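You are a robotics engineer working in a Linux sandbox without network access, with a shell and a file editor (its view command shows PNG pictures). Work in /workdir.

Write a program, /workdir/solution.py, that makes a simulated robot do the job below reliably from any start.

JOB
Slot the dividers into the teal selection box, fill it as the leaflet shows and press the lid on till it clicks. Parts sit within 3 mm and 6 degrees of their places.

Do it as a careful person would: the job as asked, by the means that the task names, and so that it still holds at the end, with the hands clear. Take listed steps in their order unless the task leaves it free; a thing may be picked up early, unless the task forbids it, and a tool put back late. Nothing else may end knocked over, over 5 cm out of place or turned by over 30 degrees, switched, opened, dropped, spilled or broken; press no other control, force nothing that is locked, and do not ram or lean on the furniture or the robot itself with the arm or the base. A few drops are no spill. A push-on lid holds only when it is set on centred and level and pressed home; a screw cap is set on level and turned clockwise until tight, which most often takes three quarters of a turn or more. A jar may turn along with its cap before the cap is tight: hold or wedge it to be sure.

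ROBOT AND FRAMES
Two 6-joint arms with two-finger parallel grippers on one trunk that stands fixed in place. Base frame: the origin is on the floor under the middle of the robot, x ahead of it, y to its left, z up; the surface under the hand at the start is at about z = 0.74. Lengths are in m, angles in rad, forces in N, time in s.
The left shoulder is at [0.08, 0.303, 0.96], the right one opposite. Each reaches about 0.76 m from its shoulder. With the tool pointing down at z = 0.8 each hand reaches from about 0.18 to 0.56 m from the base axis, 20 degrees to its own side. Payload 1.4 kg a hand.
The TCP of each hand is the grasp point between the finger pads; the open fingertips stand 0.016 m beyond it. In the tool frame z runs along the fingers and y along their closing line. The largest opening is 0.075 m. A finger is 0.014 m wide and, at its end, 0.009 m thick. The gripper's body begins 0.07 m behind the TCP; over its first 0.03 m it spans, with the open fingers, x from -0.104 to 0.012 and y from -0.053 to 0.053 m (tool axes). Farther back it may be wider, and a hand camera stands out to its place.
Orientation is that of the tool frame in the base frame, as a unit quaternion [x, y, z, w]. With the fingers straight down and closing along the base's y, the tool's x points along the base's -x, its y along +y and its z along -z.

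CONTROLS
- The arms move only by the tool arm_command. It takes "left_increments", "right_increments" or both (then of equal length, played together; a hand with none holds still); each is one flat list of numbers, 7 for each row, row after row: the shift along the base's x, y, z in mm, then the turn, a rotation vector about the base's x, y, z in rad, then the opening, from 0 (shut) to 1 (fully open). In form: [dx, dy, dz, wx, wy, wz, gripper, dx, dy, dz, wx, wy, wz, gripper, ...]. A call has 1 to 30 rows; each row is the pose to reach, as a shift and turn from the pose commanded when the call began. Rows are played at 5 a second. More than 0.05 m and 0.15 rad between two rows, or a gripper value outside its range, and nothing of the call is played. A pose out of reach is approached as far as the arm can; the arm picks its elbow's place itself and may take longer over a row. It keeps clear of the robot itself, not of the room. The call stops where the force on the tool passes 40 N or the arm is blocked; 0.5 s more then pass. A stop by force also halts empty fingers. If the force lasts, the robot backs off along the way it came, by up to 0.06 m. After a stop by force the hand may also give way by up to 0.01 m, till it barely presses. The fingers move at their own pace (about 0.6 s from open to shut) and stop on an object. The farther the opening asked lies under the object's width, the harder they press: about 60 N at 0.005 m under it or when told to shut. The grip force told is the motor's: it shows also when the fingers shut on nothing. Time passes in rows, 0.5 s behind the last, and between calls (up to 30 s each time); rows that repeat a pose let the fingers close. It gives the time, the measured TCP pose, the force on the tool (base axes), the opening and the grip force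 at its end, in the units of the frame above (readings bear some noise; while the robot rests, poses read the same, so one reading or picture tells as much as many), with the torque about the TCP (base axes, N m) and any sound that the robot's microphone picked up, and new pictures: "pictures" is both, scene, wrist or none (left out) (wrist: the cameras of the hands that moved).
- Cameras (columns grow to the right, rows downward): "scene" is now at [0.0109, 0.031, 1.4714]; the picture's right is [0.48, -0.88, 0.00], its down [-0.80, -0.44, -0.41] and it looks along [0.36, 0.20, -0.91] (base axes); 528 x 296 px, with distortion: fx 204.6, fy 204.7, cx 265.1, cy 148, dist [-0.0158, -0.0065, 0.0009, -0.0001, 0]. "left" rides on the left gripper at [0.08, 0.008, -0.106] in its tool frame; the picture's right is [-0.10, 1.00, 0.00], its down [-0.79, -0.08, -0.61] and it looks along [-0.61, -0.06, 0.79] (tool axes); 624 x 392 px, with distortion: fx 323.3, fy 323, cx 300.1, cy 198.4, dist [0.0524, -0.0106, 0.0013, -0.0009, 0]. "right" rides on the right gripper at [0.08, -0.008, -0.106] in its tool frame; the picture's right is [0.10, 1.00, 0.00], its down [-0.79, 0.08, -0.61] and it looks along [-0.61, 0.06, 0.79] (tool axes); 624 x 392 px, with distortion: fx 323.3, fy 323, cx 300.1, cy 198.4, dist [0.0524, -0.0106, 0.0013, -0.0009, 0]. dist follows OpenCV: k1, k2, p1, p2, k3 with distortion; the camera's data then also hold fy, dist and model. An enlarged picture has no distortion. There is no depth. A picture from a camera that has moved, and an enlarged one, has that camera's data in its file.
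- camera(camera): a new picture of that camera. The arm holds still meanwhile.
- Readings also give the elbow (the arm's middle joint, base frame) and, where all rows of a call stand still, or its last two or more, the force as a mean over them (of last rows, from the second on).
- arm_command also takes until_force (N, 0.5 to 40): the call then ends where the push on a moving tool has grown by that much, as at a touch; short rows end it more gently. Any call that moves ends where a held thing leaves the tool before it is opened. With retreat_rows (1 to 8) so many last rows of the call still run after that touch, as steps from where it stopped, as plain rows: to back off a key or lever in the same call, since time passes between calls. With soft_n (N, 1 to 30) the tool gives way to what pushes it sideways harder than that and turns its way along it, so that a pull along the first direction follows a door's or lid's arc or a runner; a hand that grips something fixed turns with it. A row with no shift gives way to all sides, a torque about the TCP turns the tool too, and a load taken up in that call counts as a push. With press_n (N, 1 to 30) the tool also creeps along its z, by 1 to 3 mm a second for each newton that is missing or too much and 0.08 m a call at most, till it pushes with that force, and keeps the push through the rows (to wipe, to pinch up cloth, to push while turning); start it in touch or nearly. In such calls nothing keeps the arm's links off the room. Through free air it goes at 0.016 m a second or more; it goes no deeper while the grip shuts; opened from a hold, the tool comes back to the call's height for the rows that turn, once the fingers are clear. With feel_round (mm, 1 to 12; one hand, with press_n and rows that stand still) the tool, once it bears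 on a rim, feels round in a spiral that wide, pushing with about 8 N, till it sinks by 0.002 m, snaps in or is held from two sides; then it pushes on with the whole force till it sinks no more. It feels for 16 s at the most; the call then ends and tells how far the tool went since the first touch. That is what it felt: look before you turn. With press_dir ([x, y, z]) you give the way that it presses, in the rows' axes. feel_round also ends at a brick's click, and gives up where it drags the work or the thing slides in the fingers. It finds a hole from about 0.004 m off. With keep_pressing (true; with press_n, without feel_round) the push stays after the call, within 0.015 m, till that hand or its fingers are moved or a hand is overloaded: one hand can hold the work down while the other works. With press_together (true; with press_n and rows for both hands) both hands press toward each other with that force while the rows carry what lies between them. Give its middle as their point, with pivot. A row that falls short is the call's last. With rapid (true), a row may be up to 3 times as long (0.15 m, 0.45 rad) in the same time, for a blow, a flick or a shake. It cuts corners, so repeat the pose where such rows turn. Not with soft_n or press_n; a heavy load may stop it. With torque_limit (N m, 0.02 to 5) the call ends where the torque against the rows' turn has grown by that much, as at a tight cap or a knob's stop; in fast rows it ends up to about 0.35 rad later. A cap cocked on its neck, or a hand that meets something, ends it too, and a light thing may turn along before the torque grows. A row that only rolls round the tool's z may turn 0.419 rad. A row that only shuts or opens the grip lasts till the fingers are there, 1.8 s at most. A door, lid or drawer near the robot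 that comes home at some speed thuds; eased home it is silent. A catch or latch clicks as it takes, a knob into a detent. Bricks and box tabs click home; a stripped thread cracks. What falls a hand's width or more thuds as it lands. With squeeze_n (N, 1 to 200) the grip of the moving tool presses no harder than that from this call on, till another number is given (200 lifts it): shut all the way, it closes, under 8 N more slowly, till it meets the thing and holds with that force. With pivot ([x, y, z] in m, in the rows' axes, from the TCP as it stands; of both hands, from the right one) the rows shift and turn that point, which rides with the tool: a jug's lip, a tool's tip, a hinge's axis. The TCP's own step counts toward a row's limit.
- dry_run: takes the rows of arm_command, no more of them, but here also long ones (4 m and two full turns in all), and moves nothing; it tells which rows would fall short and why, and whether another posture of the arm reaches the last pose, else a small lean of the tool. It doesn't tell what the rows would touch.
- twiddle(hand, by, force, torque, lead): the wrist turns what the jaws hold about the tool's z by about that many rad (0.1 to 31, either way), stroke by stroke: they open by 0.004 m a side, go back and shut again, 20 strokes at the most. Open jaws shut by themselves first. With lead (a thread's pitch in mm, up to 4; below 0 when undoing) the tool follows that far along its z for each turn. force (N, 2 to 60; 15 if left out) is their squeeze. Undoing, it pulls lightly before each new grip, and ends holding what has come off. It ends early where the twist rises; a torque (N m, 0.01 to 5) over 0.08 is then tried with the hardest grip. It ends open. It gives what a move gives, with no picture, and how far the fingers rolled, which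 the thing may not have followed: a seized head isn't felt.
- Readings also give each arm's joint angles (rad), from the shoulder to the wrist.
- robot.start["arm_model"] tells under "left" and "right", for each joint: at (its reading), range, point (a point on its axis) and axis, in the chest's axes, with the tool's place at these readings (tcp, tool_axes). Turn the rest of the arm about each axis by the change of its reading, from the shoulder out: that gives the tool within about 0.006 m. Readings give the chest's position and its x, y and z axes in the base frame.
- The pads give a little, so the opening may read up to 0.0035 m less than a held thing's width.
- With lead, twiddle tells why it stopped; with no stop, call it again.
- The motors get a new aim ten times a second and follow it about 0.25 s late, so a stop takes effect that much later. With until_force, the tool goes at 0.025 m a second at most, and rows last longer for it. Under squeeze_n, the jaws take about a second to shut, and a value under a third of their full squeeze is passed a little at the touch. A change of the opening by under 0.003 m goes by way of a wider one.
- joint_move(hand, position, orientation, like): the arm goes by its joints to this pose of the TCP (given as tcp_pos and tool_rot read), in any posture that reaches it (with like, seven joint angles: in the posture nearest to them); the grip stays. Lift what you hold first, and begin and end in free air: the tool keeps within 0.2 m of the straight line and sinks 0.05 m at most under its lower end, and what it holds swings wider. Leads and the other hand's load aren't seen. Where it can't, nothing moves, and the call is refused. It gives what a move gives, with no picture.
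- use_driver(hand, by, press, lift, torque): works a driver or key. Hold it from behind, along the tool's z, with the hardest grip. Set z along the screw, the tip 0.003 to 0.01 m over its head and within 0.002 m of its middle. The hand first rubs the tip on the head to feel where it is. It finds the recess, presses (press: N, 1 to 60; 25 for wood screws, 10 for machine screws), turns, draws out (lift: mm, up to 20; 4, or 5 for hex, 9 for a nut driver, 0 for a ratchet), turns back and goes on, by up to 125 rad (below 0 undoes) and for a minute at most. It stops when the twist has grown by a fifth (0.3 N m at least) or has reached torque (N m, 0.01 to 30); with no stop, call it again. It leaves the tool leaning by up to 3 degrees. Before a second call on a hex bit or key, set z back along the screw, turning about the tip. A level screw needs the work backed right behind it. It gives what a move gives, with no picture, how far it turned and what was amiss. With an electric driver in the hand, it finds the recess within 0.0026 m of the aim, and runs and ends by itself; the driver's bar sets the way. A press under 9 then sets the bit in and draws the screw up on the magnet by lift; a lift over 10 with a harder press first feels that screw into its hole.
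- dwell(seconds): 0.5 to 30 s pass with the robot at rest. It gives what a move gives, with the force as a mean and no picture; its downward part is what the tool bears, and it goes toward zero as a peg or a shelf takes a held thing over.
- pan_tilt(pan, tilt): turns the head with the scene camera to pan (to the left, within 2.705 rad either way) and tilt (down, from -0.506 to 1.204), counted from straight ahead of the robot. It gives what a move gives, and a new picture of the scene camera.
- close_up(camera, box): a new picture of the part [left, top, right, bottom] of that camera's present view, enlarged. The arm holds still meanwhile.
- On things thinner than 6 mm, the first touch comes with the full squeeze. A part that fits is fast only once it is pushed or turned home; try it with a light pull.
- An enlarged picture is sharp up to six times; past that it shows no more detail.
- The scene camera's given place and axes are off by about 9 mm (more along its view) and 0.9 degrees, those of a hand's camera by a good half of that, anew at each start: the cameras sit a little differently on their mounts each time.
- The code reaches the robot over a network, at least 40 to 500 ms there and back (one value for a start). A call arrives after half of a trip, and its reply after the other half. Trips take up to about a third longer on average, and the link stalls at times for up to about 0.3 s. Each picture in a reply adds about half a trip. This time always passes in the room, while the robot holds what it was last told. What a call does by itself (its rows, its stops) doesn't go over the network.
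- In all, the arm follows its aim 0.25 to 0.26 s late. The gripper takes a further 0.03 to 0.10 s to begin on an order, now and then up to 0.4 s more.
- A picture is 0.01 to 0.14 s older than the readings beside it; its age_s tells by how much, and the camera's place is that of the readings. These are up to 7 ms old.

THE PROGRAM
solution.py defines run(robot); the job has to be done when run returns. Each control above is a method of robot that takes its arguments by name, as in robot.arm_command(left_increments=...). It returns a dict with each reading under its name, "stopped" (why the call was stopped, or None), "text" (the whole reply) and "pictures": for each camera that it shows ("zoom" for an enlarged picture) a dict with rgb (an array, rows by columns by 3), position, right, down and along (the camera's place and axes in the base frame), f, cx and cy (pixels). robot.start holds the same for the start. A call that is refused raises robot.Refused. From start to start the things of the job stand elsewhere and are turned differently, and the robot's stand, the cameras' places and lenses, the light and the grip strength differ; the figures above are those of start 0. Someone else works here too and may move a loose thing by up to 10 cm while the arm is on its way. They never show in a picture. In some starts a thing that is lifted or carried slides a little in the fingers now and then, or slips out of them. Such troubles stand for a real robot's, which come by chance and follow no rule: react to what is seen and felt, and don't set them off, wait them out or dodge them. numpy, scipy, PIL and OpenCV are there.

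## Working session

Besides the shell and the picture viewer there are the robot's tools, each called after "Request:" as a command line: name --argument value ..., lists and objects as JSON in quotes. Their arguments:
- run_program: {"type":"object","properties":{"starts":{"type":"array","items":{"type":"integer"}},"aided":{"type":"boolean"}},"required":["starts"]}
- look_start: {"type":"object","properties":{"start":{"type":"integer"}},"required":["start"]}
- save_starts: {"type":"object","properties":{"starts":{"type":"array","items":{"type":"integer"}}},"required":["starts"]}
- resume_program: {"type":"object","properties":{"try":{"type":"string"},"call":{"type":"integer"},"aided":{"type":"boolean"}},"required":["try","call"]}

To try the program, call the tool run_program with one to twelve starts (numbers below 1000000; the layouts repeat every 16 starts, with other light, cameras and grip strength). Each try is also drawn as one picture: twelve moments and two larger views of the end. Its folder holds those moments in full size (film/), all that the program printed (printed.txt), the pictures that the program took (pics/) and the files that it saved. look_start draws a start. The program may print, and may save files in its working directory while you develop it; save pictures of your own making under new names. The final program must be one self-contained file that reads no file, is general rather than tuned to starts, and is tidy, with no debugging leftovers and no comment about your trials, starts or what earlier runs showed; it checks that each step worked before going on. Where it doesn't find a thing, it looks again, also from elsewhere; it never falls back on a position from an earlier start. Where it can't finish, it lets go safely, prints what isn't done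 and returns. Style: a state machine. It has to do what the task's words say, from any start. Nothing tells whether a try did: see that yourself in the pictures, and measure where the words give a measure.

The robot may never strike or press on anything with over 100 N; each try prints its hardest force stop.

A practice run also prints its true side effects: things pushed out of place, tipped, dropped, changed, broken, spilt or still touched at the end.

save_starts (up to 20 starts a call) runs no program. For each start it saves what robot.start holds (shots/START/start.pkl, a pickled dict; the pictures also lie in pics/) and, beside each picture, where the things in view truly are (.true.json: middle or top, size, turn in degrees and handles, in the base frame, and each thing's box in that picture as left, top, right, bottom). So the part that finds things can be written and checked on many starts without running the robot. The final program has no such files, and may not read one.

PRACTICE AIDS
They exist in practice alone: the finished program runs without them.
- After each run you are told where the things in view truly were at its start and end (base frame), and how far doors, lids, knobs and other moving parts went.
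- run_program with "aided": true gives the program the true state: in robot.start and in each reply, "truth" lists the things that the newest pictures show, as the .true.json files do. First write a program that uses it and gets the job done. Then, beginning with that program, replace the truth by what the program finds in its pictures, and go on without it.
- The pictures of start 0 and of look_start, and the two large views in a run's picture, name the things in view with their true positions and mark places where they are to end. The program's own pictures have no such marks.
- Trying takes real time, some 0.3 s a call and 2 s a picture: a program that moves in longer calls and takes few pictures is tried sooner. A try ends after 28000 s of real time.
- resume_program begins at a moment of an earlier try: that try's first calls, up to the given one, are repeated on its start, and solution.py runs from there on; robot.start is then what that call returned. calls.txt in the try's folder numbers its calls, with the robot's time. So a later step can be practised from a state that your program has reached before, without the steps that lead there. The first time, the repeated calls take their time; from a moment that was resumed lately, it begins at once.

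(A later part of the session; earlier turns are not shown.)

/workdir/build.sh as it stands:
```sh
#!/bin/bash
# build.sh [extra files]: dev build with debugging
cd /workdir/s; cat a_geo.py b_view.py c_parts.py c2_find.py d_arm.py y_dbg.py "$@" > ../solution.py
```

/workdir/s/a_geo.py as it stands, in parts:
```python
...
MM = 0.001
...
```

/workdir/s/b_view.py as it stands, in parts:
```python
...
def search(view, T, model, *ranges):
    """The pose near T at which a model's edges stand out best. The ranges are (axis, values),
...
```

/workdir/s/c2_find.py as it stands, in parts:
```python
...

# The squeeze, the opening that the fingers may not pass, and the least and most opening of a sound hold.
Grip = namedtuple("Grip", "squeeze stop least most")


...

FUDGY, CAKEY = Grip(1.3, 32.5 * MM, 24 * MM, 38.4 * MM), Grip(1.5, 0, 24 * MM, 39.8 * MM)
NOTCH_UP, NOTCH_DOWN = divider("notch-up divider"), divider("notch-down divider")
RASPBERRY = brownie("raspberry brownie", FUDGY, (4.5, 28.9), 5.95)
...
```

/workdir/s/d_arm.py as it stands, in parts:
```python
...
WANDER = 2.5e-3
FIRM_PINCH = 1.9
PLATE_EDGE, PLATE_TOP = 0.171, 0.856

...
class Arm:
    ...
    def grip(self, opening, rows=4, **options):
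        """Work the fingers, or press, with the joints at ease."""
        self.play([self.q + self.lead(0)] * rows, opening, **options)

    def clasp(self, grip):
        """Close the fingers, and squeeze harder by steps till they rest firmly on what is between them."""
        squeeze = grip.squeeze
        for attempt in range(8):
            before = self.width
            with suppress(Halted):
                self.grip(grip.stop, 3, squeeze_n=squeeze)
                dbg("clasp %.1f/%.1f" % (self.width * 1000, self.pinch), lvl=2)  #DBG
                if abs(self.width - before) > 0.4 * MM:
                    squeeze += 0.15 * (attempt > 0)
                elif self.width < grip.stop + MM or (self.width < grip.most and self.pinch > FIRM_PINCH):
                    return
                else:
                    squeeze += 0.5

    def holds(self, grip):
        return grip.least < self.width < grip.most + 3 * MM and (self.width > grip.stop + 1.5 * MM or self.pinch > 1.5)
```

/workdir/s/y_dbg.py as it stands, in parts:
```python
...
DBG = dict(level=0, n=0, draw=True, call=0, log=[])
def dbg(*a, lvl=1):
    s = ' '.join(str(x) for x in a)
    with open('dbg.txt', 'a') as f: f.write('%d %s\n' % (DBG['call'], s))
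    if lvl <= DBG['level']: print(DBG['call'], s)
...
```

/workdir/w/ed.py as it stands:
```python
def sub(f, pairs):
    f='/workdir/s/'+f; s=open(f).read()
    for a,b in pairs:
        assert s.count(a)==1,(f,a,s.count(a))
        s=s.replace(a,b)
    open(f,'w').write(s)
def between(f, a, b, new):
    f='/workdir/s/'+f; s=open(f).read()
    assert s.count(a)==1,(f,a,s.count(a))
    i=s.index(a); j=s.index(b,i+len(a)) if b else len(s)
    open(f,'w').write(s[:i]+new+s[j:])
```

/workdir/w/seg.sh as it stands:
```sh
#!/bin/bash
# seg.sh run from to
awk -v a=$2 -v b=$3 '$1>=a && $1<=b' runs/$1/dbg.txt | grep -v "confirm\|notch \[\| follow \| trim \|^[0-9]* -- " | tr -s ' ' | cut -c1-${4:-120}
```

```bash
cd /workdir && cat > w/cl.py <<'E'
import sys,glob,re
for d in sorted(glob.glob('runs/%s_start*'%sys.argv[1])):
    out=[];cur=None
    for l in open(d+'/dbg.txt'):
        m=re.match(r'(\d+) == (\d+) (\w+) \w+ ?(left|right)?',l)
        if m:
            cur=[m[3][0],[]] if m[3][0] in sys.argv[2] else None
            if cur: out.append(cur)
        m=re.search(r'clasp (\S+)',l)
        if m and cur: cur[1].append(m[1])
    print(d[5:], ' | '.join('%s %s'%(c[0],' '.join(c[1])) for c in out if c[1]))
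E
python3 w/cl.py 055 rt; grep "^194" runs/055_start259/dbg.txt; sed -n 188,197p runs/055_start259/calls.txt; grep -n "36.4\|17.8" runs/055_start252/dbg.txt | head
```

```text
055_start248 r 39.7/3.3 39.3/1.0 39.3/1.4 35.7/2.6 35.7/2.5 | t 41.1/0.0 34.0/3.7 34.0/4.1 | t 40.0/0.1 37.2/0.8 37.2/0.5 32.9/5.0 32.9/5.2 | t 39.4/3.5 38.9/1.6 38.9/0.8 33.7/4.1 33.7/3.9 | t 41.0/0.4 38.3/0.5 37.5/2.5 36.9/1.3 36.9/1.8 32.7/5.3 32.7/5.7
055_start249 r 40.1/0.6 37.2/0.6 37.2/1.2 37.2/1.1 33.8/3.8 33.8/3.6 | t 39.5/7.6 34.9/3.1 34.8/3.2 | t 39.1/2.5 34.6/2.6 34.6/3.0 | t 39.8/1.3 37.0/1.5 37.0/1.3 37.0/1.5 33.7/4.3 33.7/4.4 | t 39.6/1.3 36.7/0.9 36.7/1.2 36.7/1.3 32.9/4.9 32.9/6.0
055_start250 r 39.6/3.6 35.8/2.5 35.4/2.1 | t 42.4/0.0 35.6/2.2 35.6/2.6 | t 39.9/1.8 35.9/2.3 35.9/1.8 35.9/1.9 35.9/2.0 | t 37.0/2.0 36.8/1.4 36.8/1.4 33.6/4.3 33.6/4.4 | t 39.9/2.3 36.0/1.8 36.0/1.4 36.0/1.7 36.0/1.9 36.0/2.3
055_start251 r 39.7/2.4 39.3/0.7 33.8/4.3 33.8/4.7 | t 40.0/1.6 37.0/1.0 37.0/1.0 37.0/1.7 33.3/4.9 33.3/4.5 | t 40.0/0.1 35.8/2.2 35.8/2.5 | t 40.0/1.6 37.0/1.4 37.0/1.2 37.0/1.0 33.7/4.7 33.7/3.5 | t 41.2/0.3 34.9/2.8 34.9/2.9
055_start252 r 40.2/0.4 37.7/1.7 37.7/0.7 33.1/4.7 33.1/4.6 | t 40.7/0.1 35.3/2.2 35.3/2.5 | t 39.6/1.7 34.6/3.1 34.6/3.1 | t 39.7/6.1 35.1/3.4 35.1/3.2 | t 40.0/4.8 34.6/3.0 34.6/3.4
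055_start253 r 40.2/0.1 37.1/1.9 37.1/1.0 37.1/1.5 32.8/5.3 32.8/5.5 | t 39.6/3.2 35.5/2.3 35.5/2.3 | t 40.1/2.6 37.0/1.3 37.0/1.9 37.0/1.6 33.6/11.6 33.6/3.9 | t 40.8/0.1 33.7/4.1 33.6/4.7 | t 40.6/0.1 36.8/1.4 36.8/0.8 36.8/1.4 33.8/4.1 33.8/3.9
055_start254 r 39.4/3.7 35.2/2.3 35.2/2.1 | t 42.0/0.0 35.0/2.8 34.6/3.0 34.6/2.5 | t 41.9/0.1 35.3/2.6 35.3/2.3 | t 41.7/0.1 39.0/1.4 39.0/1.0 35.5/2.7 35.5/2.4 | t 39.5/4.1 35.4/2.8 35.4/2.6
055_start255 r 39.5/6.0 35.0/2.8 35.0/3.1 | t 41.0/0.0 37.4/0.8 37.4/1.3 33.2/4.5 33.2/4.6 | t 39.8/1.0 36.7/1.2 36.7/1.4 36.7/1.5 32.7/5.4 32.7/5.1 | t 39.5/4.3 35.2/2.6 35.2/2.5 | t 40.4/0.1 37.2/1.3 37.2/1.2 32.7/5.3 32.6/6.0
055_start256 r 40.2/0.8 37.1/1.7 37.1/0.9 37.1/1.6 32.8/6.0 32.8/6.1 | t 40.8/0.0 37.2/1.6 36.9/1.0 37.1/1.2 33.6/4.2 33.4/4.5 | t 45.1/0.0 35.5/2.5 35.6/2.4 | t 39.3/2.1 34.9/3.0 34.9/2.8 | t 39.2/3.9 35.2/2.4 35.2/2.7
055_start257 r 39.5/2.6 35.4/2.2 35.4/2.2 | t 38.8/1.0 34.9/2.4 34.9/2.8 | t 40.0/1.2 37.0/1.5 37.0/0.8 37.0/1.6 33.9/4.3 33.9/3.9 | t 40.5/0.1 37.7/0.8 37.7/1.0 34.5/3.2 34.5/2.9 | t 40.8/0.0 34.5/3.2 34.5/3.6
055_start258 r 39.8/3.0 39.2/0.2 39.2/1.5 34.7/2.9 34.7/3.0 | t 39.8/1.6 37.0/1.7 37.0/1.1 37.0/1.4 36.1/2.3 36.1/1.5 31.9/7.1 | t 44.8/0.1 35.1/3.0 35.1/2.4 | t 39.3/2.1 35.3/2.8 35.3/2.4 | t 39.8/0.9 37.0/0.9 37.0/1.6 37.0/0.8 33.9/4.0 33.9/4.6
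055_start259 r 38.3/5.7 37.1/0.8 37.1/1.8 37.1/1.4 32.3/0.9 | r 40.2/0.1 32.6/0.4 32.6/0.0
194   ! stopped in row 3 (left hand): the held thing left the tool; the commanded pose is now the measured one ['stopped in row 3 (left hand): the held thing left the tool; the commanded pose is now the measured one']
188 339.0 s arm_command
189 339.1 s camera
190 340.6 s arm_command
191 341.9 s arm_command
192 343.3 s arm_command
193 344.6 s arm_command
194 346.4 s arm_command
195 347.3 s joint_move
196 348.6 s arm_command
197 350.3 s arm_command
143:63 clasp 1.8/36.4
144:63 grasp off [ 0.4 -0.  -0.  -0.   0.8 -0. ] width 1.8 36.4
337:152 confirm [ 317.7 -234.5  769.6] [ 318.9 -236.4  770.7] share 0.88 n 58
338:152 notch [ 318.9 -236.4  770.7] 0.00
341:152 confirm [ 326.4 -233.4  770. ] [ 318.9 -236.4  770.8] share 0.88 n 58
783:373   miss [  0.3   5.    0.4  16.7 -17.8   7.7]
824:396 held still share 0.89 of 0.90 w 36.4 f 17.8
```

```bash
cd /workdir && grep -l " X [rt] " runs/*/dbg.txt; for f in $(grep -l " X [rt] " runs/*/dbg.txt); do echo $f; grep " X " $f | awk '{k=$3" "$4" "$5; split($7,a,"/"); split($(NF),b,"/"); w[k]=w[k]" "$NF} END{for(k in w) print k":"w[k]}' | cut -c1-330; done
```

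```text
runs/039_start49/dbg.txt
runs/039_start50/dbg.txt
runs/039_start52/dbg.txt
runs/039_start55/dbg.txt
runs/040_start52/dbg.txt
runs/040_start55/dbg.txt
runs/040_start71/dbg.txt
runs/040_start87/dbg.txt
runs/042_start103/dbg.txt
runs/042_start55/dbg.txt
runs/042_start71/dbg.txt
runs/042_start87/dbg.txt
runs/039_start49/dbg.txt
p 1.5 0.0: 38.1/5.8 38.0/6.4 38.7/5.0 38.9/1.7 39.2/2.4 38.9/2.7 38.1/6.3 39.6/1.0 39.1/3.0 38.2/6.2 39.4/2.2 37.9/5.6 38.0/5.5 38.2/5.6
t 1 30.5: 35.0/2.3 35.5/2.4 34.6/2.9 37.2/0.9 35.6/1.7 35.3/2.3 34.8/2.7 35.4/2.1 34.9/2.8 37.1/0.8 35.1/2.4 35.7/2.2 37.4/1.0 34.9/2.2
p 2.5 0.0: 37.2/6.7 37.3/5.6 36.9/7.1 37.2/6.4 37.3/6.3 37.1/6.0 37.2/5.5 37.2/5.7 36.7/7.1 36.9/6.3 36.9/5.9 37.2/6.3 36.9/6.1 36.8/5.9
p 1 34.5: 38.2/5.7 38.7/3.9 38.2/6.0 38.6/5.0 39.1/3.0 39.2/2.1 38.1/5.8 38.2/5.7 39.6/1.5 39.8/1.2 39.2/2.3 39.3/1.9 38.6/4.0 38.8/2.7
t 2.5 30.5: 33.6/4.0 36.4/2.4 32.6/4.9 33.9/3.8 33.3/4.4 33.4/4.6 36.6/1.8 33.6/4.2 36.0/2.0 36.0/2.4 35.8/2.0 31.8/6.9 32.3/6.1 34.1/3.4
p 2.5 34.5: 38.0/5.8 38.1/6.6 39.2/1.7 38.2/4.5 38.3/5.4 38.9/3.3 39.0/2.3 37.9/6.5 39.2/1.8 38.0/6.2 38.3/4.8 37.9/7.7 38.1/6.2 37.9/7.2
t 2.5 0.0: 36.0/1.2 33.4/4.7 32.7/5.7 33.8/4.3 33.9/4.1 32.5/5.8 35.9/1.8 32.6/5.3 34.9/3.2 34.5/3.5 33.6/4.4 36.2/1.5 34.2/3.3 33.5/4.7
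t 1 0.0: 37.5/0.6 34.2/3.2 34.8/3.0 34.7/3.1 35.3/2.5 34.8/3.0 35.0/2.4 34.7/2.3 36.8/1.8 35.3/2.0 35.0/2.7 36.8/1.4 35.2/2.7 35.0/2.7
r 1.5 0.0: 37.5/1.1 36.6/1.4 34.3/3.5 36.9/1.3 36.5/1.3 35.4/2.4 37.3/1.0 36.7/1.2 34.4/2.8 36.0/1.9 34.4/2.7 35.7/2.1 36.5/1.4 36.7/1.5
runs/039_start50/dbg.txt
p 1.5 0.0: 39.3/1.7 38.4/5.0 39.4/1.4 38.3/6.6 38.0/6.0 38.5/4.4 39.1/2.7 39.2/1.9 38.4/5.3 39.5/1.4 39.4/0.9 38.8/3.0 39.3/1.8 39.3/1.4
t 1 30.5: 37.8/1.5 39.0/1.0 39.6/0.7 38.9/0.9 40.1/0.9 35.3/2.6 34.9/2.5 37.4/1.5 34.8/2.9 37.1/1.9 36.9/1.5 38.1/0.6 37.2/0.9 37.7/0.5
p 2.5 0.0: 39.1/2.3 39.2/2.0 38.9/3.6 39.1/1.9 38.0/5.6 37.7/7.2 38.8/1.8 37.5/6.6 37.5/5.9 37.4/6.0 37.7/5.7 37.5/7.2 37.5/6.6 37.4/7.2
t 1.5 0.0: 37.1/1.5 37.3/0.8 35.0/2.5 35.0/2.5 36.2/2.6 34.7/3.1 34.6/2.9 34.9/2.8 34.9/2.2 34.5/3.4 34.7/2.8 34.7/2.6 34.9/3.3 35.4/2.2
p 1 0.0: 38.2/5.9 39.3/1.6 39.4/0.9 38.9/2.5 39.1/2.2 38.1/6.4 37.8/5.6 38.9/1.3 39.2/0.5 39.3/0.4 37.5/6.2 38.7/1.3 38.7/0.9 39.2/1.0
p 2.5 34.5: 38.3/4.3 37.9/6.5 38.8/3.7 39.3/2.0 38.0/7.2 38.1/5.8 37.9/6.8 39.4/2.0 37.7/7.0 39.1/2.1 38.1/5.4 37.8/5.9 38.0/5.7 37.7/6.8
t 2.5 0.0: 33.9/3.3 34.0/3.5 32.8/6.1 33.8/4.7 35.7/2.2 34.4/2.9 33.5/4.7 34.3/3.7 33.8/3.7 32.6/5.6 36.2/1.2 34.0/3.8 36.4/2.0 33.4/4.5
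t 1 0.0: 35.9/1.8 33.2/5.3 34.7/3.1 38.0/0.5 34.6/3.4 34.4/2.5 35.0/3.0 37.2/1.6 34.7/2.7 34.4/3.4 33.9/3.7 34.8/2.7 34.5/3.7 34.7/3.2
r 2.5 30.5: 33.8/3.9 33.8/3.4 36.5/1.4 33.4/4.2 34.5/3.5 34.2/2.8 34.1/4.1 33.5/4.2 33.4/4.2 34.2/3.5 32.8/5.4 36.4/1.5 33.4/4.1 33.6/4.3
runs/039_start52/dbg.txt
p 1.5 0.0: 38.7/4.5 38.9/2.3 39.5/1.5 38.1/5.3 38.1/5.5 39.5/1.1 38.2/6.1 39.3/1.9 38.3/5.3 39.3/1.4 38.8/2.6 39.6/1.8 38.2/5.3 39.4/1.4
t 1 30.5: 35.2/2.9 37.2/1.1 37.6/1.4 37.7/0.9 37.1/0.9 37.7/0.7 34.6/2.5 34.9/2.5 37.4/1.0 35.8/2.0 34.6/2.9 STOP
p 2.5 0.0: 38.1/6.1 38.1/7.0 38.9/1.5 38.0/6.5 39.4/1.6 37.8/6.3 38.7/1.8 37.8/6.9 39.2/2.1 38.6/3.0 38.2/5.0 38.3/6.2 39.1/1.7 37.7/6.7
p 1 34.5: 39.4/2.3 38.6/4.5 39.7/0.2 39.1/1.8 39.2/1.4 39.6/0.5 38.8/2.7 39.4/1.8 39.6/1.3 39.2/2.3 39.3/1.5 39.6/1.2 38.4/5.4 39.2/1.1
t 2.5 30.5: 33.5/4.1 34.3/4.0 34.6/3.2 35.8/1.9 33.3/4.6 34.0/3.0 36.1/1.4 32.6/4.9 36.2/2.2 36.6/1.7 34.6/3.1 34.4/3.1 33.9/4.2 36.4/2.2
t 1.5 0.0: 35.0/3.2 35.0/2.4 34.5/2.9 35.2/2.3 36.3/1.5 37.0/1.3 37.4/1.5 37.5/0.8 35.3/2.7 34.2/3.6 35.7/2.3 35.2/2.1 34.0/3.4 34.8/2.8
p 1 0.0: 38.3/5.5 39.5/1.3 38.5/5.2 38.4/5.1 39.7/0.8 38.5/4.6 38.3/5.3 39.3/1.1 39.6/0.9 38.8/2.4 39.6/1.1 39.7/1.4 39.2/3.3 39.3/1.7
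t 2.5 0.0: 32.8/5.8 36.1/2.1 33.9/3.9 32.6/5.5 32.5/5.8 33.6/4.1 33.8/4.6 33.9/3.9 36.2/1.9 34.6/3.3 32.6/5.5 36.4/1.7 32.5/5.6 32.6/5.7
r 1 0.0: 34.8/3.1 37.1/1.7 35.0/2.9 34.6/2.8 34.5/3.5 34.9/2.3 34.6/3.1 37.3/1.3 34.9/2.6 34.8/2.9 35.0/2.7 34.2/3.2 34.8/2.8 35.1/2.7
runs/039_start55/dbg.txt
r 2.5 0.0: 33.0/5.8 33.8/3.5 36.4/1.4 34.6/2.7 33.8/3.6 33.6/4.6 34.1/3.6 33.6/3.6 36.4/2.1 33.3/4.8 32.8/5.7 34.5/3.6 36.1/1.9 32.8/5.9
t 1 30.5: 35.2/2.3 33.3/4.6 38.0/0.8 35.0/2.3 34.8/2.7 37.2/0.7 37.5/1.3 35.0/2.7 35.4/2.3 36.8/1.5 37.3/1.1 34.9/2.5 34.8/3.0 34.2/3.3
p 2.5 0.0: 39.1/2.1 38.1/6.0 38.1/5.6 38.0/6.5 38.9/2.2 38.0/7.1 38.1/6.6 37.8/6.9 39.3/1.7 38.2/7.7 38.1/6.1 37.8/6.9 37.9/6.7 38.8/3.3
p 1 34.5: 39.0/2.2 38.6/5.1 39.6/0.6 38.8/2.5 38.5/5.4 39.5/1.1 39.7/0.7 39.0/2.4 38.1/5.9 39.8/1.5 39.3/1.4 39.4/2.7 38.0/5.6 39.4/1.3
t 1.5 0.0: 35.0/2.9 34.7/3.1 34.3/3.9 36.4/2.0 34.8/3.0 32.6/6.0 34.1/3.2 39.2/0.7 34.9/3.3 34.9/2.9 37.2/1.1 36.5/1.3 34.7/3.2 36.6/1.1
t 2.5 30.5: 36.1/1.7 32.7/5.4 34.1/3.6 32.7/5.6 35.8/1.9 32.6/5.2 33.6/3.9 33.8/4.0 33.6/3.8 32.4/4.9 34.3/3.6 33.3/4.6 33.4/3.9 32.8/5.1
p 1 0.0: 38.2/5.9 39.4/1.1 38.7/4.7 38.6/4.6 39.0/3.0 39.4/2.1 39.7/1.0 38.6/2.9 39.3/2.0 38.3/4.5 38.0/5.8 38.8/3.4 39.0/2.2 39.5/1.0
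p 2.5 34.5: 37.6/6.1 36.9/5.9 37.1/6.2 37.1/5.7 37.7/3.3 37.9/3.3 37.0/6.5 37.5/3.8 37.2/5.9 37.2/6.3 37.2/5.7 37.5/6.5 37.4/5.7 38.3/2.5
t 1 0.0: 34.5/3.2 34.5/3.0 34.4/2.9 37.0/1.4 34.5/2.5 34.2/3.1 35.3/2.7 26.3/5.3
runs/040_start52/dbg.txt
t 2 33.5: 35.3/2.9 36.7/1.9 34.8/2.4 36.5/1.7 37.0/1.2 35.1/2.9 36.6/1.8 35.1/2.0 36.6/1.6 36.2/2.2 36.4/1.6 35.1/2.8 34.2/3.7 34.3/3.9 36.6/1.9 35.0/2.3 36.4/1.5 35.2/2.7 36.0/1.5 35.3/2.2 35.9/2.3 34.4/3.2 36.8/1.3 35.0/2.6 36.6/1.2 35.1/2.9 34.8/3.1 34.0/3.8 35.6/2.0 34.8/3.9
t 1.5 33.0: 36.4/1.5 37.2/0.8 36.1/1.6 35.1/2.1 37.1/1.4 33.5/4.2 34.4/2.5 37.2/1.0 36.7/1.6 37.2/1.9 34.6/3.0 34.6/3.5 35.3/2.2 35.0/2.4 34.9/3.3 34.9/3.5 34.5/3.4 36.9/1.8 33.6/4.4 37.4/0.6 33.3/4.9 36.9/1.2 34.5/3.3 34.4/3.7 36.7/1.0 37.1/1.4 36.9/1.7 34.5/3.2 36.7/0.8 36.1/1.8
p 1.5 35.5: 39.3/2.3 39.4/1.2 37.9/6.1 38.4/5.0 39.3/1.6 39.1/1.8 38.5/5.6 39.3/1.3 39.2/2.7 37.9/6.1 39.5/1.6 39.2/0.9
p 2.5 36.5: 39.5/1.8 38.2/5.9 36.7/0.0 36.0/0.0 36.0/0.0 35.9/0.1
t 1.5 34.0: 36.8/1.3 34.6/2.9 37.1/1.2 37.3/0.9 34.7/3.0 34.7/2.8 34.8/3.1 34.7/3.2 35.0/2.7 34.1/3.8 36.7/1.9 34.6/2.7 34.6/3.1 37.0/1.6 36.2/2.0 37.1/1.9 35.3/1.9 36.6/1.4 37.2/1.2 34.9/2.8 34.9/2.7 37.2/0.6 37.3/1.0 37.2/0.9 34.5/3.5 34.1/3.0 36.6/2.0 36.6/1.8 35.3/2.4 36.6/1.3
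t 2.5 34.0: 34.5/3.1 34.1/3.0 34.1/4.0 34.9/2.9 34.0/4.1 33.7/3.8 33.8/4.2 33.4/4.2 33.8/4.0 33.7/3.7 33.5/4.0 33.9/3.7 36.4/2.2 33.9/3.4 33.8/3.6 33.9/3.7 33.6/3.9 33.8/3.8 33.8/3.6 33.9/3.8 34.0/3.6 34.1/3.1 34.9/3.1 36.1/1.6 34.3/3.5 35.0/2.6 34.0/4.1 36.2/1.0 33.9/4.0 34.1/0.9
p 1.5 36.5: 37.9/5.8 39.5/1.7 38.8/4.5 39.1/2.5 39.6/2.1 39.5/1.8 39.3/1.2 39.7/0.6 39.0/2.4 38.7/3.6 39.2/2.1 39.5/1.4
r 2.5 33.0: 33.3/4.7 33.4/4.0 33.6/3.9 36.1/1.9 33.4/4.2 33.7/4.6 33.3/4.2 33.6/3.9 34.2/4.0 34.1/3.3 33.7/3.6 33.0/4.6 33.2/4.1 34.0/3.2 34.0/3.1 33.3/4.5 34.1/3.7 33.3/4.1 33.4/3.7 33.3/3.7 33.5/4.1 34.1/2.8 33.2/4.2 33.3/4.0 33.2/3.3 33.5/4.3 33.5/3.6 33.4/4.1 33.0/4.6 33.1/4.2
p 2.5 35.5: 38.2/5.3 37.9/7.0 38.1/6.0 38.3/6.3 39.0/3.7 39.1/2.3 38.3/7.1 39.5/2.2 38.2/5.8 37.9/7.1 38.2/6.2 37.7/7.2
runs/040_start55/dbg.txt
t 2 33.5: 34.4/3.6 34.9/2.8 36.3/2.1 34.2/3.4 34.0/3.6 35.0/2.8 35.7/2.0 35.2/2.5 36.7/2.3 34.8/2.9 34.6/3.0 35.4/2.5 34.3/3.4 33.8/3.7 35.4/2.3 36.8/1.8 35.2/2.9 36.7/1.8 34.9/2.8 34.5/3.3 36.6/2.1 35.0/2.6 34.6/3.7 33.6/3.8 34.9/3.2 34.0/3.9 35.6/2.8 33.5/4.2 34.4/3.4 36.9/1.1
t 2.5 33.0: 35.3/3.0 34.2/3.3 33.3/3.8 STOP 34.2/4.0 33.3/4.6 34.1/3.0 33.4/4.2 33.3/4.5 33.4/4.3 34.0/3.5 33.3/4.2 33.2/4.1 33.4/3.7 36.0/1.6 STOP 33.5/4.1 33.4/4.4 33.1/4.5 34.3/3.7 33.3/4.0 33.5/3.9 33.6/4.2 33.6/4.3 33.0/0.0 32.4/1.1 32.8/0.0 32.8/0.5 33.0/0.1 32.8/0.0
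p 1.5 35.5: 39.3/2.4 38.7/3.2 38.1/5.2 39.5/1.8 39.4/0.7 39.0/2.3 39.2/1.8 39.7/1.7 38.2/5.1 39.5/1.2 37.9/5.7 38.1/6.1
p 2 36.0: 38.2/6.1 38.2/5.8 39.5/1.6 38.3/4.9 37.9/6.4 38.9/1.7 37.9/5.0 36.6/0.1 35.7/0.0
t 2.5 34.0: 36.4/1.8 34.1/4.3 34.2/3.1 34.0/3.9 33.9/4.5 34.0/2.8 34.1/3.6 33.6/0.5 34.1/1.0 33.5/0.6 34.2/0.5 33.9/0.5 33.9/0.2 33.7/0.6 33.9/0.5 33.9/1.1 34.0/1.2 34.3/0.8 33.4/0.7 33.5/0.1 33.6/0.3 34.1/0.3 33.9/1.0 33.1/0.3 33.5/0.7 33.8/1.1 34.3/1.0 33.6/0.8 33.4/1.2 34.0/1.0
t 1.5 34.0: 36.6/2.1 35.0/3.0 36.4/1.7 34.3/3.7 37.6/1.0 38.7/1.4 37.0/0.8 37.2/1.0 37.6/1.0 39.6/0.8 39.1/1.1 39.5/1.0 36.4/1.6 36.8/1.5 35.5/2.7 37.8/1.4 35.2/2.6 37.3/1.4 35.4/2.5 36.4/1.2 35.1/2.4 36.4/1.4 39.6/0.9 36.8/1.4 37.3/1.3 37.3/1.1 37.6/1.1 34.3/3.4 37.4/1.1 36.7/1.3
p 1.5 36.5: 39.5/1.1 39.6/1.3 38.9/2.5 36.3/0.1 36.1/0.1 36.2/0.1 35.9/0.2
r 1.5 33.0: 37.5/0.9 36.8/1.3 37.0/1.4 34.1/3.8 35.4/2.1 36.8/1.2 35.4/2.8 34.3/3.5 36.7/1.4 35.6/2.6 36.6/2.0 35.3/2.4 36.5/1.1 35.5/2.2 35.4/2.3 34.6/3.5 35.2/2.9 35.6/1.9 35.2/2.6 37.6/0.6 34.0/3.6 33.0/5.0 35.4/2.4 35.1/2.2 34.7/2.7 34.9/1.9 35.3/2.0 34.2/3.3 35.8/2.5 35.2/2.2
p 2.5 35.5: 39.3/2.5 37.4/6.4 37.9/4.9 37.4/6.5 38.8/1.4 37.6/6.4 37.5/5.7 37.1/6.9 37.3/5.6 37.3/5.8 36.9/7.1 37.4/6.2
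runs/040_start71/dbg.txt
t 1.5 33.0: 34.7/3.3 37.0/1.2 37.3/1.1 36.6/1.3 37.2/1.8 37.2/1.2 34.9/2.6 35.4/2.8 36.8/1.6 35.4/2.9 33.5/4.6 35.1/2.2 36.5/1.5 35.1/2.6 34.8/3.3 35.1/3.0 33.6/2.2 33.7/1.9 33.4/2.0 33.5/1.5 33.7/1.6 34.1/1.4 33.7/1.9 34.6/1.1 34.0/1.4 34.5/1.6 34.5/1.5 33.5/1.8 33.3/1.8 33.7/1.7
t 2.5 33.0: 34.0/3.5 34.5/3.3 33.6/4.1 33.7/4.3 36.0/1.9 33.9/3.4 32.9/2.3 33.5/2.0 33.4/1.6 33.2/2.1 33.5/1.6 32.9/2.0 33.4/1.4 33.0/2.2 33.5/2.2 33.7/1.8 33.3/2.2 33.4/2.1 32.9/0.9 33.4/0.0 33.2/0.1 33.1/0.0 33.9/0.1 32.8/0.9 33.0/0.2 33.3/0.1 33.3/0.0 32.9/0.1 33.4/0.0 33.3/0.0
p 1.5 35.5: 39.3/1.4 37.7/5.8 39.1/0.9 39.3/1.2 37.7/6.0 38.7/1.1 38.5/2.4 37.8/5.5 38.9/1.5 37.9/5.4 37.9/5.4 39.1/0.9
p 2.5 36.5: 36.4/0.1 36.3/0.0 36.1/0.1 35.9/0.1
r 2 33.5: 33.9/3.8 33.8/3.7 35.4/2.3 33.8/4.1 35.2/2.5 36.9/1.6 34.5/2.5 36.1/1.5 36.2/1.0 35.1/2.6 34.9/2.9 36.3/1.4 36.5/1.8 35.9/1.8 36.5/2.1 36.2/2.2 36.5/1.4 36.8/1.4 34.0/3.8 34.6/3.1 36.3/2.0 36.3/1.8 36.6/2.3 36.7/1.6 36.1/2.4 36.6/1.4 36.0/1.8 36.3/1.3 36.6/1.5 36.3/1.9
p 2 36.0: 39.3/2.1 38.2/6.3 38.1/6.2 38.2/5.7 38.1/5.8 39.2/1.4 38.1/5.2 38.0/6.2 39.6/1.8 38.6/5.2 38.3/5.5 39.3/1.7
t 1.5 34.0: 34.8/2.3 37.3/0.9 35.1/2.6 34.8/3.4 37.1/1.4 33.6/4.2 37.4/1.4 35.0/2.7 34.8/2.6 37.4/1.4 34.8/3.1 37.3/1.3 34.0/4.2 35.4/2.5 36.7/0.9 34.4/2.9 36.7/0.8 37.4/1.1 37.2/0.8 36.9/1.2 37.0/1.4 36.2/1.9 37.0/1.6 37.3/1.3 35.0/3.0 35.5/2.5 37.0/1.2 34.5/3.3 36.8/1.1 37.3/1.4
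t 2.5 34.0: 34.6/3.3 34.0/3.6 34.5/2.9 STOP 34.6/2.8 36.1/1.6 STOP 34.3/3.5 STOP 34.9/3.9 34.0/0.0 34.0/0.1 33.1/0.1 33.9/0.1 33.0/0.1 33.3/0.8 33.4/0.5 33.4/0.8 33.7/0.5 33.5/0.2 33.8/0.2 33.5/0.7 33.8/0.0 33.5/0.2 33.5/0.5 34.6/0.0 33.8/0.1 34.0/0.0 34.0/0.0 33.6/0.1
p 2.5 35.5: 38.0/6.5 38.9/2.0 38.6/5.3 38.3/5.4 38.8/3.1 38.8/3.4 39.3/2.4 37.9/5.5 38.1/6.6 38.2/5.7 37.8/6.5 39.4/1.8
runs/040_start87/dbg.txt
r 1.5 34.0: 37.5/1.3 35.5/1.7 35.3/1.9 35.8/1.8 35.1/2.5 35.6/2.3 37.0/1.2 35.5/2.5 35.9/2.4 35.3/2.2 35.1/3.0 35.4/2.6 36.7/1.6 35.5/2.2 35.7/2.2 35.3/2.6 35.6/2.4 37.0/1.8 34.5/3.5 35.1/1.9 35.8/2.1 35.1/2.5 35.6/2.1 36.7/1.2 35.5/2.6 36.6/1.2 34.5/3.0 35.3/2.7 34.8/2.5 34.7/3.2
t 2 33.5: 35.1/3.0 36.5/1.8 36.3/2.1 36.4/1.8 36.8/1.4 36.4/1.4 36.2/2.1 36.2/1.4 36.7/1.0 34.5/3.2 35.8/1.1 36.6/1.7 34.1/3.6 36.6/1.4 35.1/2.7 36.7/1.7 36.0/2.0 36.0/1.8 34.7/3.3 34.4/3.3 36.2/1.7 36.4/1.7 36.8/1.5 33.7/3.9 34.4/3.0 36.4/2.0 33.9/4.5 36.5/1.6 36.9/2.0 34.3/3.3
t 1.5 33.0: 34.8/3.0 37.0/0.7 36.6/1.6 35.4/2.5 36.4/1.7 35.1/2.9 34.8/2.7 35.2/2.1 34.8/2.6 36.5/1.5 36.5/1.1 37.0/1.2 36.7/0.9 35.2/2.4 35.0/2.7 35.4/2.6 36.7/1.7 35.9/1.8 33.3/4.5 36.9/1.1 36.0/1.6 36.9/1.9 34.4/3.2 36.6/1.4 36.2/1.7 36.8/0.6 36.0/1.7 37.4/1.3 36.6/1.4 36.8/0.9
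t 2.5 33.0: 36.0/1.8 33.5/4.3 35.9/1.8 33.6/4.5 34.1/3.4 33.8/3.7 35.9/2.1 34.0/3.5 33.9/3.7 33.6/4.8 33.7/3.6 36.1/2.0 33.5/4.4 33.3/4.6 34.2/3.6 33.5/4.3 33.5/4.2 36.3/1.8 33.4/3.4 33.0/3.6 33.5/3.5 33.1/3.0 33.3/4.5 32.8/4.2 32.6/3.9 32.8/4.1 33.0/4.0 33.8/2.9 33.0/3.8 32.8/4.3
p 2.5 36.5: 39.5/1.4 36.3/0.4 36.1/0.3 36.1/0.4 36.7/0.1 37.5/0.0 36.3/0.6 36.4/0.1 35.9/0.2
p 2 36.0: 38.0/6.0 39.2/1.9 37.9/6.7 39.3/1.1 37.8/6.3 39.3/1.5 38.4/6.0 38.0/6.3 39.6/1.3 37.9/6.4 39.2/1.9 38.3/5.3
t 2.5 34.0: 36.4/1.5 34.1/4.3 33.8/3.8 33.6/0.9 34.6/0.0 33.6/0.7 34.0/0.8 33.5/0.8 33.6/1.4 34.1/0.4 33.9/0.5 34.0/0.6 34.0/0.4 34.1/0.1 34.2/0.1 33.3/1.0 33.6/0.8 33.8/0.6 33.9/0.8 34.1/0.0 33.8/0.0 34.2/0.0 34.3/0.1 34.2/0.0 33.4/0.8 33.6/0.7 33.8/0.7 34.5/0.1 33.1/0.3 33.3/0.9
p 1.5 36.5: 39.2/1.8 39.5/0.8 38.9/2.7 39.3/1.8 39.3/1.2 39.0/3.0 39.1/1.9 39.3/1.3 37.6/3.0 37.5/4.4 37.2/5.4 36.8/5.2
p 2.5 35.5: 37.5/6.5 38.4/1.6 36.9/7.1 36.9/6.3 36.9/6.4 37.7/3.6 37.2/6.3 37.0/5.8 37.4/3.8 37.9/2.6 37.0/6.6 36.9/6.1
runs/042_start103/dbg.txt
t 199 36.5: 36.9/1.0 37.1/0.0 37.3/0.2 36.9/0.0 36.9/0.0 36.8/0.0 36.8/0.0 37.2/0.0 37.1/0.1 37.1/0.0 36.9/0.1 37.4/0.0 37.2/0.1 36.8/0.0 37.0/0.1 36.7/0.0 36.8/0.1 37.0/0.1 36.9/0.1 37.2/0.0 37.1/0.0 36.7/0.1 37.3/0.0 37.0/0.1 36.9/0.0 36.9/0.0 37.1/0.2 37.1/0.0 36.9/0.0 36.9/0.2
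t 200 36.5: 36.9/1.4 36.6/0.1 36.7/0.3 36.7/0.2 36.7/0.1 37.0/0.1 36.4/0.0 36.7/0.0 37.0/0.0 36.6/0.1 36.8/0.2 36.8/0.1 36.6/0.0 36.6/0.0 36.5/0.0 36.7/0.1 36.8/0.2 36.7/0.1 36.7/0.0 36.9/0.0 36.7/0.1 36.8/0.0 36.9/0.1 36.8/0.1 36.9/0.1 37.0/0.1 36.7/0.0 36.7/0.1 36.8/0.1 36.8/0.2
t 200 37.5: 37.6/1.2 37.5/0.0 37.6/0.3 37.6/0.1 37.7/0.0 37.6/0.1 37.7/0.1 37.8/0.0 37.8/0.6 37.6/0.1 37.6/0.0 38.0/0.0 37.8/0.1 38.0/0.1 37.4/0.1 37.8/0.0 37.8/0.1 38.0/0.1 37.7/0.0 37.9/0.1 37.8/0.1 37.9/0.0 38.0/0.1 38.1/0.2 38.1/0.1 38.0/0.1 37.9/0.0 37.6/0.0 37.9/0.0 37.7/0.0
t 1 33: 37.1/1.3 34.6/3.3 33.5/3.7 37.5/2.0 34.0/2.5 37.3/0.8 36.3/0.9 36.1/1.3 36.4/1.3 36.5/0.8 34.2/3.1 35.9/0.8 36.3/1.3 36.7/1.0 35.8/1.1 33.6/2.3 37.2/1.0 37.8/1.0 36.6/1.3 35.7/0.9 33.9/2.8 37.2/0.7 37.2/0.7 36.7/1.2 36.3/0.9 36.4/1.2 37.1/0.4 36.1/1.6 36.5/1.1 36.6/0.7
r 1.3 32.5: 36.8/1.8 35.7/2.2 34.4/3.3 36.8/1.1 34.5/2.5 35.1/2.0 36.2/2.4 34.9/3.1 35.5/2.4 36.4/1.7 34.9/2.8 37.4/0.5 36.7/1.2 34.6/2.9 36.9/1.7 35.4/2.9 36.8/1.1 35.2/1.9 37.5/1.1 36.5/1.6 34.5/3.0 35.2/2.3 37.4/1.1 36.7/1.9 36.8/1.0 34.8/3.3 35.4/2.3 37.5/1.3 35.2/2.7 34.8/2.5
runs/042_start55/dbg.txt
t 1.3 32.5: 34.9/2.7 34.4/2.9 34.8/2.5 37.8/0.7 34.6/2.6 37.2/1.5 34.8/3.0 34.5/2.9 34.2/3.8 36.5/2.1 35.0/2.4 36.6/1.8 35.3/2.4 32.8/4.6 36.6/1.4 36.3/1.6 36.9/1.5 36.3/1.6 34.1/3.1 33.8/3.3 33.7/3.0 37.2/1.1 36.3/1.5 36.5/1.6 34.6/3.2 36.6/1.4 34.2/2.9 36.6/1.2 36.9/1.1 33.2/4.3
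t 199 36.5: 36.7/2.0 36.5/1.4 36.5/1.8 36.8/0.9 36.7/1.9 36.8/0.1 36.8/0.0 37.0/0.0 36.8/0.1 36.5/0.0 36.7/0.0 36.5/0.0 36.8/0.0 36.8/0.1 36.6/0.1 36.7/0.1 36.8/0.1 36.9/0.1 36.7/0.0 36.9/0.1 36.9/0.0 37.0/0.1 37.1/0.1 36.8/0.0 36.9/0.0 36.7/0.2 36.9/0.0 37.0/0.1 36.9/0.0 36.5/0.1
t 200 37.5: 37.8/0.2 37.9/0.0 37.8/0.1 37.7/0.0 37.8/0.2 37.9/0.0 38.0/0.0 38.0/0.0 38.0/0.0 37.8/0.1 37.8/0.0 37.9/0.2 37.9/0.0 38.0/0.0 37.9/0.1 37.8/0.0 37.7/0.0 38.0/0.1 37.9/0.1 38.0/0.1 38.0/0.1 37.9/0.2 38.0/0.1 38.1/0.1 37.7/0.0 38.0/0.1 37.9/0.1 38.1/0.0 37.8/0.0 37.8/0.0
t 1 33: 37.2/1.1 34.6/2.9 35.3/2.1 37.4/1.4 34.4/3.1 35.0/3.0 34.8/2.8 33.5/4.0 37.7/1.3 37.0/1.0 37.6/1.0 37.5/0.1 37.7/0.8 36.9/1.3 37.3/1.5 37.3/1.6 37.6/1.3 36.9/0.9 37.1/1.5 37.4/0.7 37.6/1.7 36.8/1.3 37.5/1.3 36.5/1.4 33.6/4.3 36.8/1.0 35.2/3.0 35.0/2.6 34.5/3.6 37.1/1.3
r 200 36.5: 37.0/0.4 36.9/0.3 36.7/0.3 37.1/0.1 36.2/0.5 36.4/1.0 36.3/0.6 36.5/0.2 36.5/0.9 36.4/0.7 36.5/0.3 36.5/0.3 36.6/0.5 36.9/0.2 36.8/0.4 36.9/0.4 36.4/0.1 36.2/0.4 36.4/0.4 36.8/0.2 36.4/0.2 36.7/0.3 36.7/0.2 36.8/0.7 36.6/0.3 36.7/0.3 36.9/0.4 37.0/0.1 36.8/0.3 36.6/0.0
runs/042_start71/dbg.txt
t 200 36.5: 36.0/0.0 36.5/0.2 36.2/0.6 36.3/0.1 36.0/0.2 36.3/0.1 36.1/0.3 36.0/0.1 36.0/0.1 36.3/0.0 36.2/0.1 36.2/0.0 36.4/0.0 36.0/0.1 36.2/0.1 36.4/0.1 36.3/0.0 36.0/0.3 36.4/0.2 35.9/0.0 36.3/0.1 36.5/0.0 36.5/0.0 36.4/0.0 36.3/0.0 36.2/0.1 36.4/0.0 36.4/0.1 36.8/0.1 36.5/0.0
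t 1.3 32.5: 34.7/3.2 37.1/1.5 34.8/3.0 35.3/3.0 39.3/1.2 37.5/1.4 36.2/1.8 39.4/0.9 39.7/0.9 36.9/1.4 38.9/1.1 37.0/1.3 39.7/0.9 35.2/2.1 37.4/1.0 38.8/1.5 33.9/3.7 33.5/4.8 37.4/1.0 34.7/2.7 37.5/0.8 35.0/3.4 37.3/1.0 37.2/1.2 36.9/1.8 33.7/4.0 36.8/1.6 32.8/5.6 35.3/2.0 36.4/1.8
t 200 37.5: 37.8/0.0 37.3/0.0 37.8/0.1 37.3/0.1 37.8/0.0 37.6/0.0 37.8/0.1 37.5/0.0 37.5/0.0 37.6/0.1 37.7/0.0 37.8/0.1 37.7/0.1 37.6/0.0 37.7/0.1 37.7/0.1 37.6/0.1 37.7/0.0 37.5/0.0 37.6/0.1 37.7/0.0 37.6/0.1 37.4/0.0 37.3/0.1 37.6/0.0 37.6/0.1 37.5/0.0 37.6/0.0 37.6/0.1 37.7/0.1
t 1 33: 35.4/2.7 35.1/2.9 35.6/2.3 35.9/2.0 35.5/2.1 35.2/2.7 35.7/2.6 35.0/2.7 35.6/2.0 35.0/2.9 35.7/2.5 33.2/4.2 34.9/2.2 34.8/2.3 35.2/2.0 33.2/3.3 36.6/0.7 35.8/0.7 36.0/1.1 33.8/3.2 36.0/1.0 33.5/3.0 33.8/3.0 36.1/0.8 36.0/1.3 34.1/2.8 36.0/1.1 36.2/1.1 33.8/2.3 36.8/0.7
r 199 36.5: 37.0/0.2 36.9/0.2 36.7/0.2 36.9/0.1 36.7/0.1 36.9/0.0 37.0/0.1 37.0/0.0 37.1/0.1 37.1/0.0 37.1/0.1 36.8/0.1 36.9/0.1 36.9/0.1 36.9/0.0 37.0/0.1 36.8/0.1 37.0/0.1 37.1/0.1 37.0/0.1 37.2/0.1 37.1/0.1 37.1/0.1 37.0/0.0 36.8/0.1 37.1/0.0 36.9/0.3 37.1/0.0 37.0/0.1 36.7/0.1
runs/042_start87/dbg.txt
r 200 37.5: 38.1/0.6 37.7/0.0 37.9/0.1 37.6/0.1 38.2/0.1 37.8/0.0 37.7/0.0 37.7/0.0 37.8/0.1 37.5/0.0 37.7/0.0 37.6/0.1 37.4/0.2 38.0/0.0 37.6/0.1 37.8/0.0 37.8/0.1 37.6/0.1 37.4/0.0 37.4/0.0 37.6/0.0 37.6/0.1 37.8/0.0 37.9/0.1 37.8/0.1 37.7/0.1 38.0/0.1 37.7/0.0 37.9/0.0 37.7/0.0
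t 200 36.5: 36.1/0.0 36.4/0.1 36.1/0.1 36.1/0.1 36.1/0.1 36.4/0.1 36.2/0.1 36.5/0.1 36.4/0.2 36.4/0.1 36.4/0.0 36.5/0.0 36.2/0.1 36.2/0.1 36.3/0.0 36.4/0.1 36.3/0.1 36.4/0.0 36.2/0.2 36.1/0.1 36.3/0.0 36.2/0.0 36.3/0.1 36.3/0.0 36.2/0.1 36.5/0.0 36.4/0.1 36.1/0.1 36.4/0.0 36.4/0.1
t 1.3 32.5: 37.4/1.1 35.0/2.8 35.7/2.2 34.9/3.2 34.8/2.9 35.4/2.9 37.2/0.9 37.7/1.4 36.9/1.8 34.7/3.1 34.9/1.7 34.6/2.9 37.2/0.5 37.2/1.3 34.8/2.9 34.7/3.3 34.4/3.1 34.9/2.7 34.7/3.5 35.0/2.8 35.1/2.3 34.6/2.3 34.9/2.8 35.3/2.3 34.7/3.0 34.9/2.6 35.3/2.4 35.8/1.8 35.4/2.6 35.6/2.0
t 199 36.5: 36.9/0.4 37.0/0.1 37.0/0.1 36.5/0.1 37.1/0.0 37.0/0.0 37.1/0.0 37.0/0.0 37.0/0.0 37.0/0.1 36.9/0.0 37.1/0.1 36.9/0.2 37.0/0.1 36.4/0.0 36.7/0.1 36.6/0.1 36.9/0.1 37.2/0.1 36.8/0.0 36.9/0.0 37.1/0.1 37.1/0.1 36.8/0.1 36.9/0.1 36.6/0.0 36.8/0.1 37.0/0.0 37.0/0.0 37.0/0.0
t 1 33: 38.2/0.6 35.7/1.5 35.0/2.3 35.5/2.0 34.8/2.7 35.4/2.0 35.0/2.6 35.5/2.5 34.9/2.6 37.0/0.9 37.5/1.6 35.2/2.3 35.8/2.2 35.2/2.3 37.4/0.8 35.9/2.4 35.2/1.9 35.8/2.0 35.3/2.6 35.6/2.4 35.0/2.3 35.2/2.0 35.4/2.7 35.9/2.1 34.9/1.9 35.5/1.8 35.8/1.7 36.8/1.9 35.6/2.5 35.2/3.1
```

```bash
cd /workdir && python3 - <<'E'
import sys; sys.path.insert(0,'w')
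from ed import *
between('d_arm.py','    def clasp(self, grip):','    def holds(self, grip):','''    def shut(self, grip):
        """Close the fingers, and wait till they rest on what is between them."""
        for attempt in range(7):
            before = self.width
            with suppress(Halted):
                self.grip(grip.stop, 3, squeeze_n=grip.squeeze + 0.1 * max(0, attempt - 1))
                dbg("clasp %.1f/%.1f" % (self.width * 1000, self.pinch), lvl=2)  #DBG
                if abs(self.width - before) < 0.4 * MM and self.width < grip.most:
                    return

    def clasp(self, grip):
        """Take hold. A light hold is taken afresh, as a harder squeeze would come in a jerk that crushes cake."""
        self.shut(grip)
        for _ in range(3):
            if not grip.light < self.width < grip.most:
                break
            self.grip(self.width + 12 * MM, 3)
            self.shut(grip)

''')
sub('d_arm.py',[('FIRM_PINCH = 1.9\n','')])
sub('c2_find.py',[('''# The squeeze, the opening that the fingers may not pass, and the least and most opening of a sound hold.
Grip = namedtuple("Grip", "squeeze stop least most")
''','''# The squeeze, the opening that the fingers may not pass, the least and most opening of a sound hold,
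# and the opening beyond which it is a light one.
Grip = namedtuple("Grip", "squeeze stop least most light", defaults=[np.inf])
'''),
('''FUDGY, CAKEY = Grip(1.3, 32.5 * MM, 24 * MM, 38.4 * MM), Grip(1.5, 0, 24 * MM, 39.8 * MM)
''','''FUDGY = Grip(1.3, 32.5 * MM, 24 * MM, 38.4 * MM, 36.5 * MM)
CAKEY = Grip(1.5, 0, 24 * MM, 39.8 * MM, 39.35 * MM)
''')])
E
./build.sh e_job.py; for r in 250:405:445 253:498:530 255:205:216 256:165:172 256:328:336 257:364:374; do IFS=: read s a b <<<"$r"; echo "# $s"; w/seg.sh 055_start$s $a $b 110 | grep -v "found\|square\|survey\| box " | head -14; done
```

```text
# 250
406 placed pistach [52.3 52.3] world [-0.6 -1.5] -0.5 deg share 1.00
406 == 12 pistachio blondie left [425.7 352.9 772.8] yaw 21>-0 pitch 0.0
410 aim [ -7.3 -4.8 -0.8 -0.4 5.2 -16.3] share 0.11 s 2.6
410 BACK OFF
412 no plan for pistachio blondie 0
423 == 12 pistachio blondie left [404.6 292.5 774.1] yaw 19>-0 pitch 0.0
427 aim [ 1.7 -1. 0.1 1. 0.8 -2.6] share 0.96 s 0.6
427 miss [-1.1 1.4 0.3 1.6 0.6 4.4]
431 last look [-0.8 -0.1 0. 0.6 1.1 2.5] share 0.88
432 clasp 38.8/3.6
433 clasp 38.8/3.1
433 grasp off [-0.1 0. -0.2 -0. -2.6 0. ] width 38.8 3.1
434 seek held [-0.4 -0.1 0.8 1.7 1.7 -3.1] share 0.90 n 66 w 38.8
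436 held still share 0.86 of 0.90 w 38.8 f 3.2
# 253
500 placed raspber [0. 0.] world [ 1.5 -0.8] 0.8 deg share 0.81
500 placed toffee [ 0. -52.3] world [-1. -0.4] -0.1 deg share 0.83
500 placed toffee [52.3 0. ] world [ 0.5 -0.8] 0.3 deg share 1.00
500 placed toffee [-52.3 0. ] world [-1.1 -0.8] -0.7 deg share 0.92
500 placed toffee [ 0. 52.3] world [1.3 0.2] 0.0 deg share 0.59
500 placed pistach [ 52.3 -52.3] world [-0.1 -1.7] -0.1 deg share 1.00
500 placed pistach [-52.3 -52.3] world [-0.4 -0.2] 0.2 deg share 1.00
500 placed pistach [52.3 52.3] world [-0.2 -1.9] -0.5 deg share 1.00
500 placed pistach [-52.3 52.3] world [-1.1 -1.3] -0.3 deg share 1.00
500 == 13 lid right [ 562.9 -410.2 773.2] yaw 98>90 pitch 0.0
504 aim [-1.2 4. -0.7 10.4 2.9 -0.7] share 0.00 s 1.2
504 BACK OFF
506 no plan for lid 0
517 == 13 lid right [ 582.8 -333.6 773.2] yaw 8>-0 pitch 0.3
# 255
208 placed raspber [0. 0.] world [-0.1 0.7] -0.1 deg share 0.85
208 == 5 toffee brownie left [380.7 433.2 774.4] yaw -73>-89 pitch 0.0
212 aim [ 8.3 4.3 1.1 5.5 -5.6 -28.2] share 0.40 s 2.7
212 BACK OFF
214 == 5 toffee brownie left [452.7 460.7 773.6] yaw -68>-89 pitch 0.0
# 256
165 clasp 15.3/38.4
166 clasp 15.3/38.2
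167 clasp 15.3/38.1
168 clasp 15.3/38.7
169 clasp 15.3/38.4
170 clasp 15.3/38.1
170 grasp off [-0.9 -0. 0.4 0. -1.3 0. ] width 15.3 38.1
170 BACK OFF
172 == 2 notch-down divider right [ 308.8 -149.4 770. ] yaw 85>180 pitch 0.0
# 256
330 placed toffee [ 0. -52.3] world [ 0.6 -0.1] -0.2 deg share 1.00
330 == 6 toffee brownie left [408.3 410. 772.6] yaw -17>-1 pitch 0.0
334 aim [-0.1 -6.2 -0.8 -3.4 1.8 -6.1] share 0.33 s 1.7
334 BACK OFF
336 == 6 toffee brownie left [480.3 386.3 772.6] yaw -21>-1 pitch 0.0
# 257
366 placed toffee [-52.3 0. ] world [1.4 0.7] -0.3 deg share 1.00
366 == 8 toffee brownie left [551. 274.7 774.2] yaw -107>-90 pitch 0.0
370 aim [ 3.8 0.5 0.6 3.5 -1.5 -47.1] share 0.20 s 1.5
370 BACK OFF
372 no plan for toffee brownie 0
```

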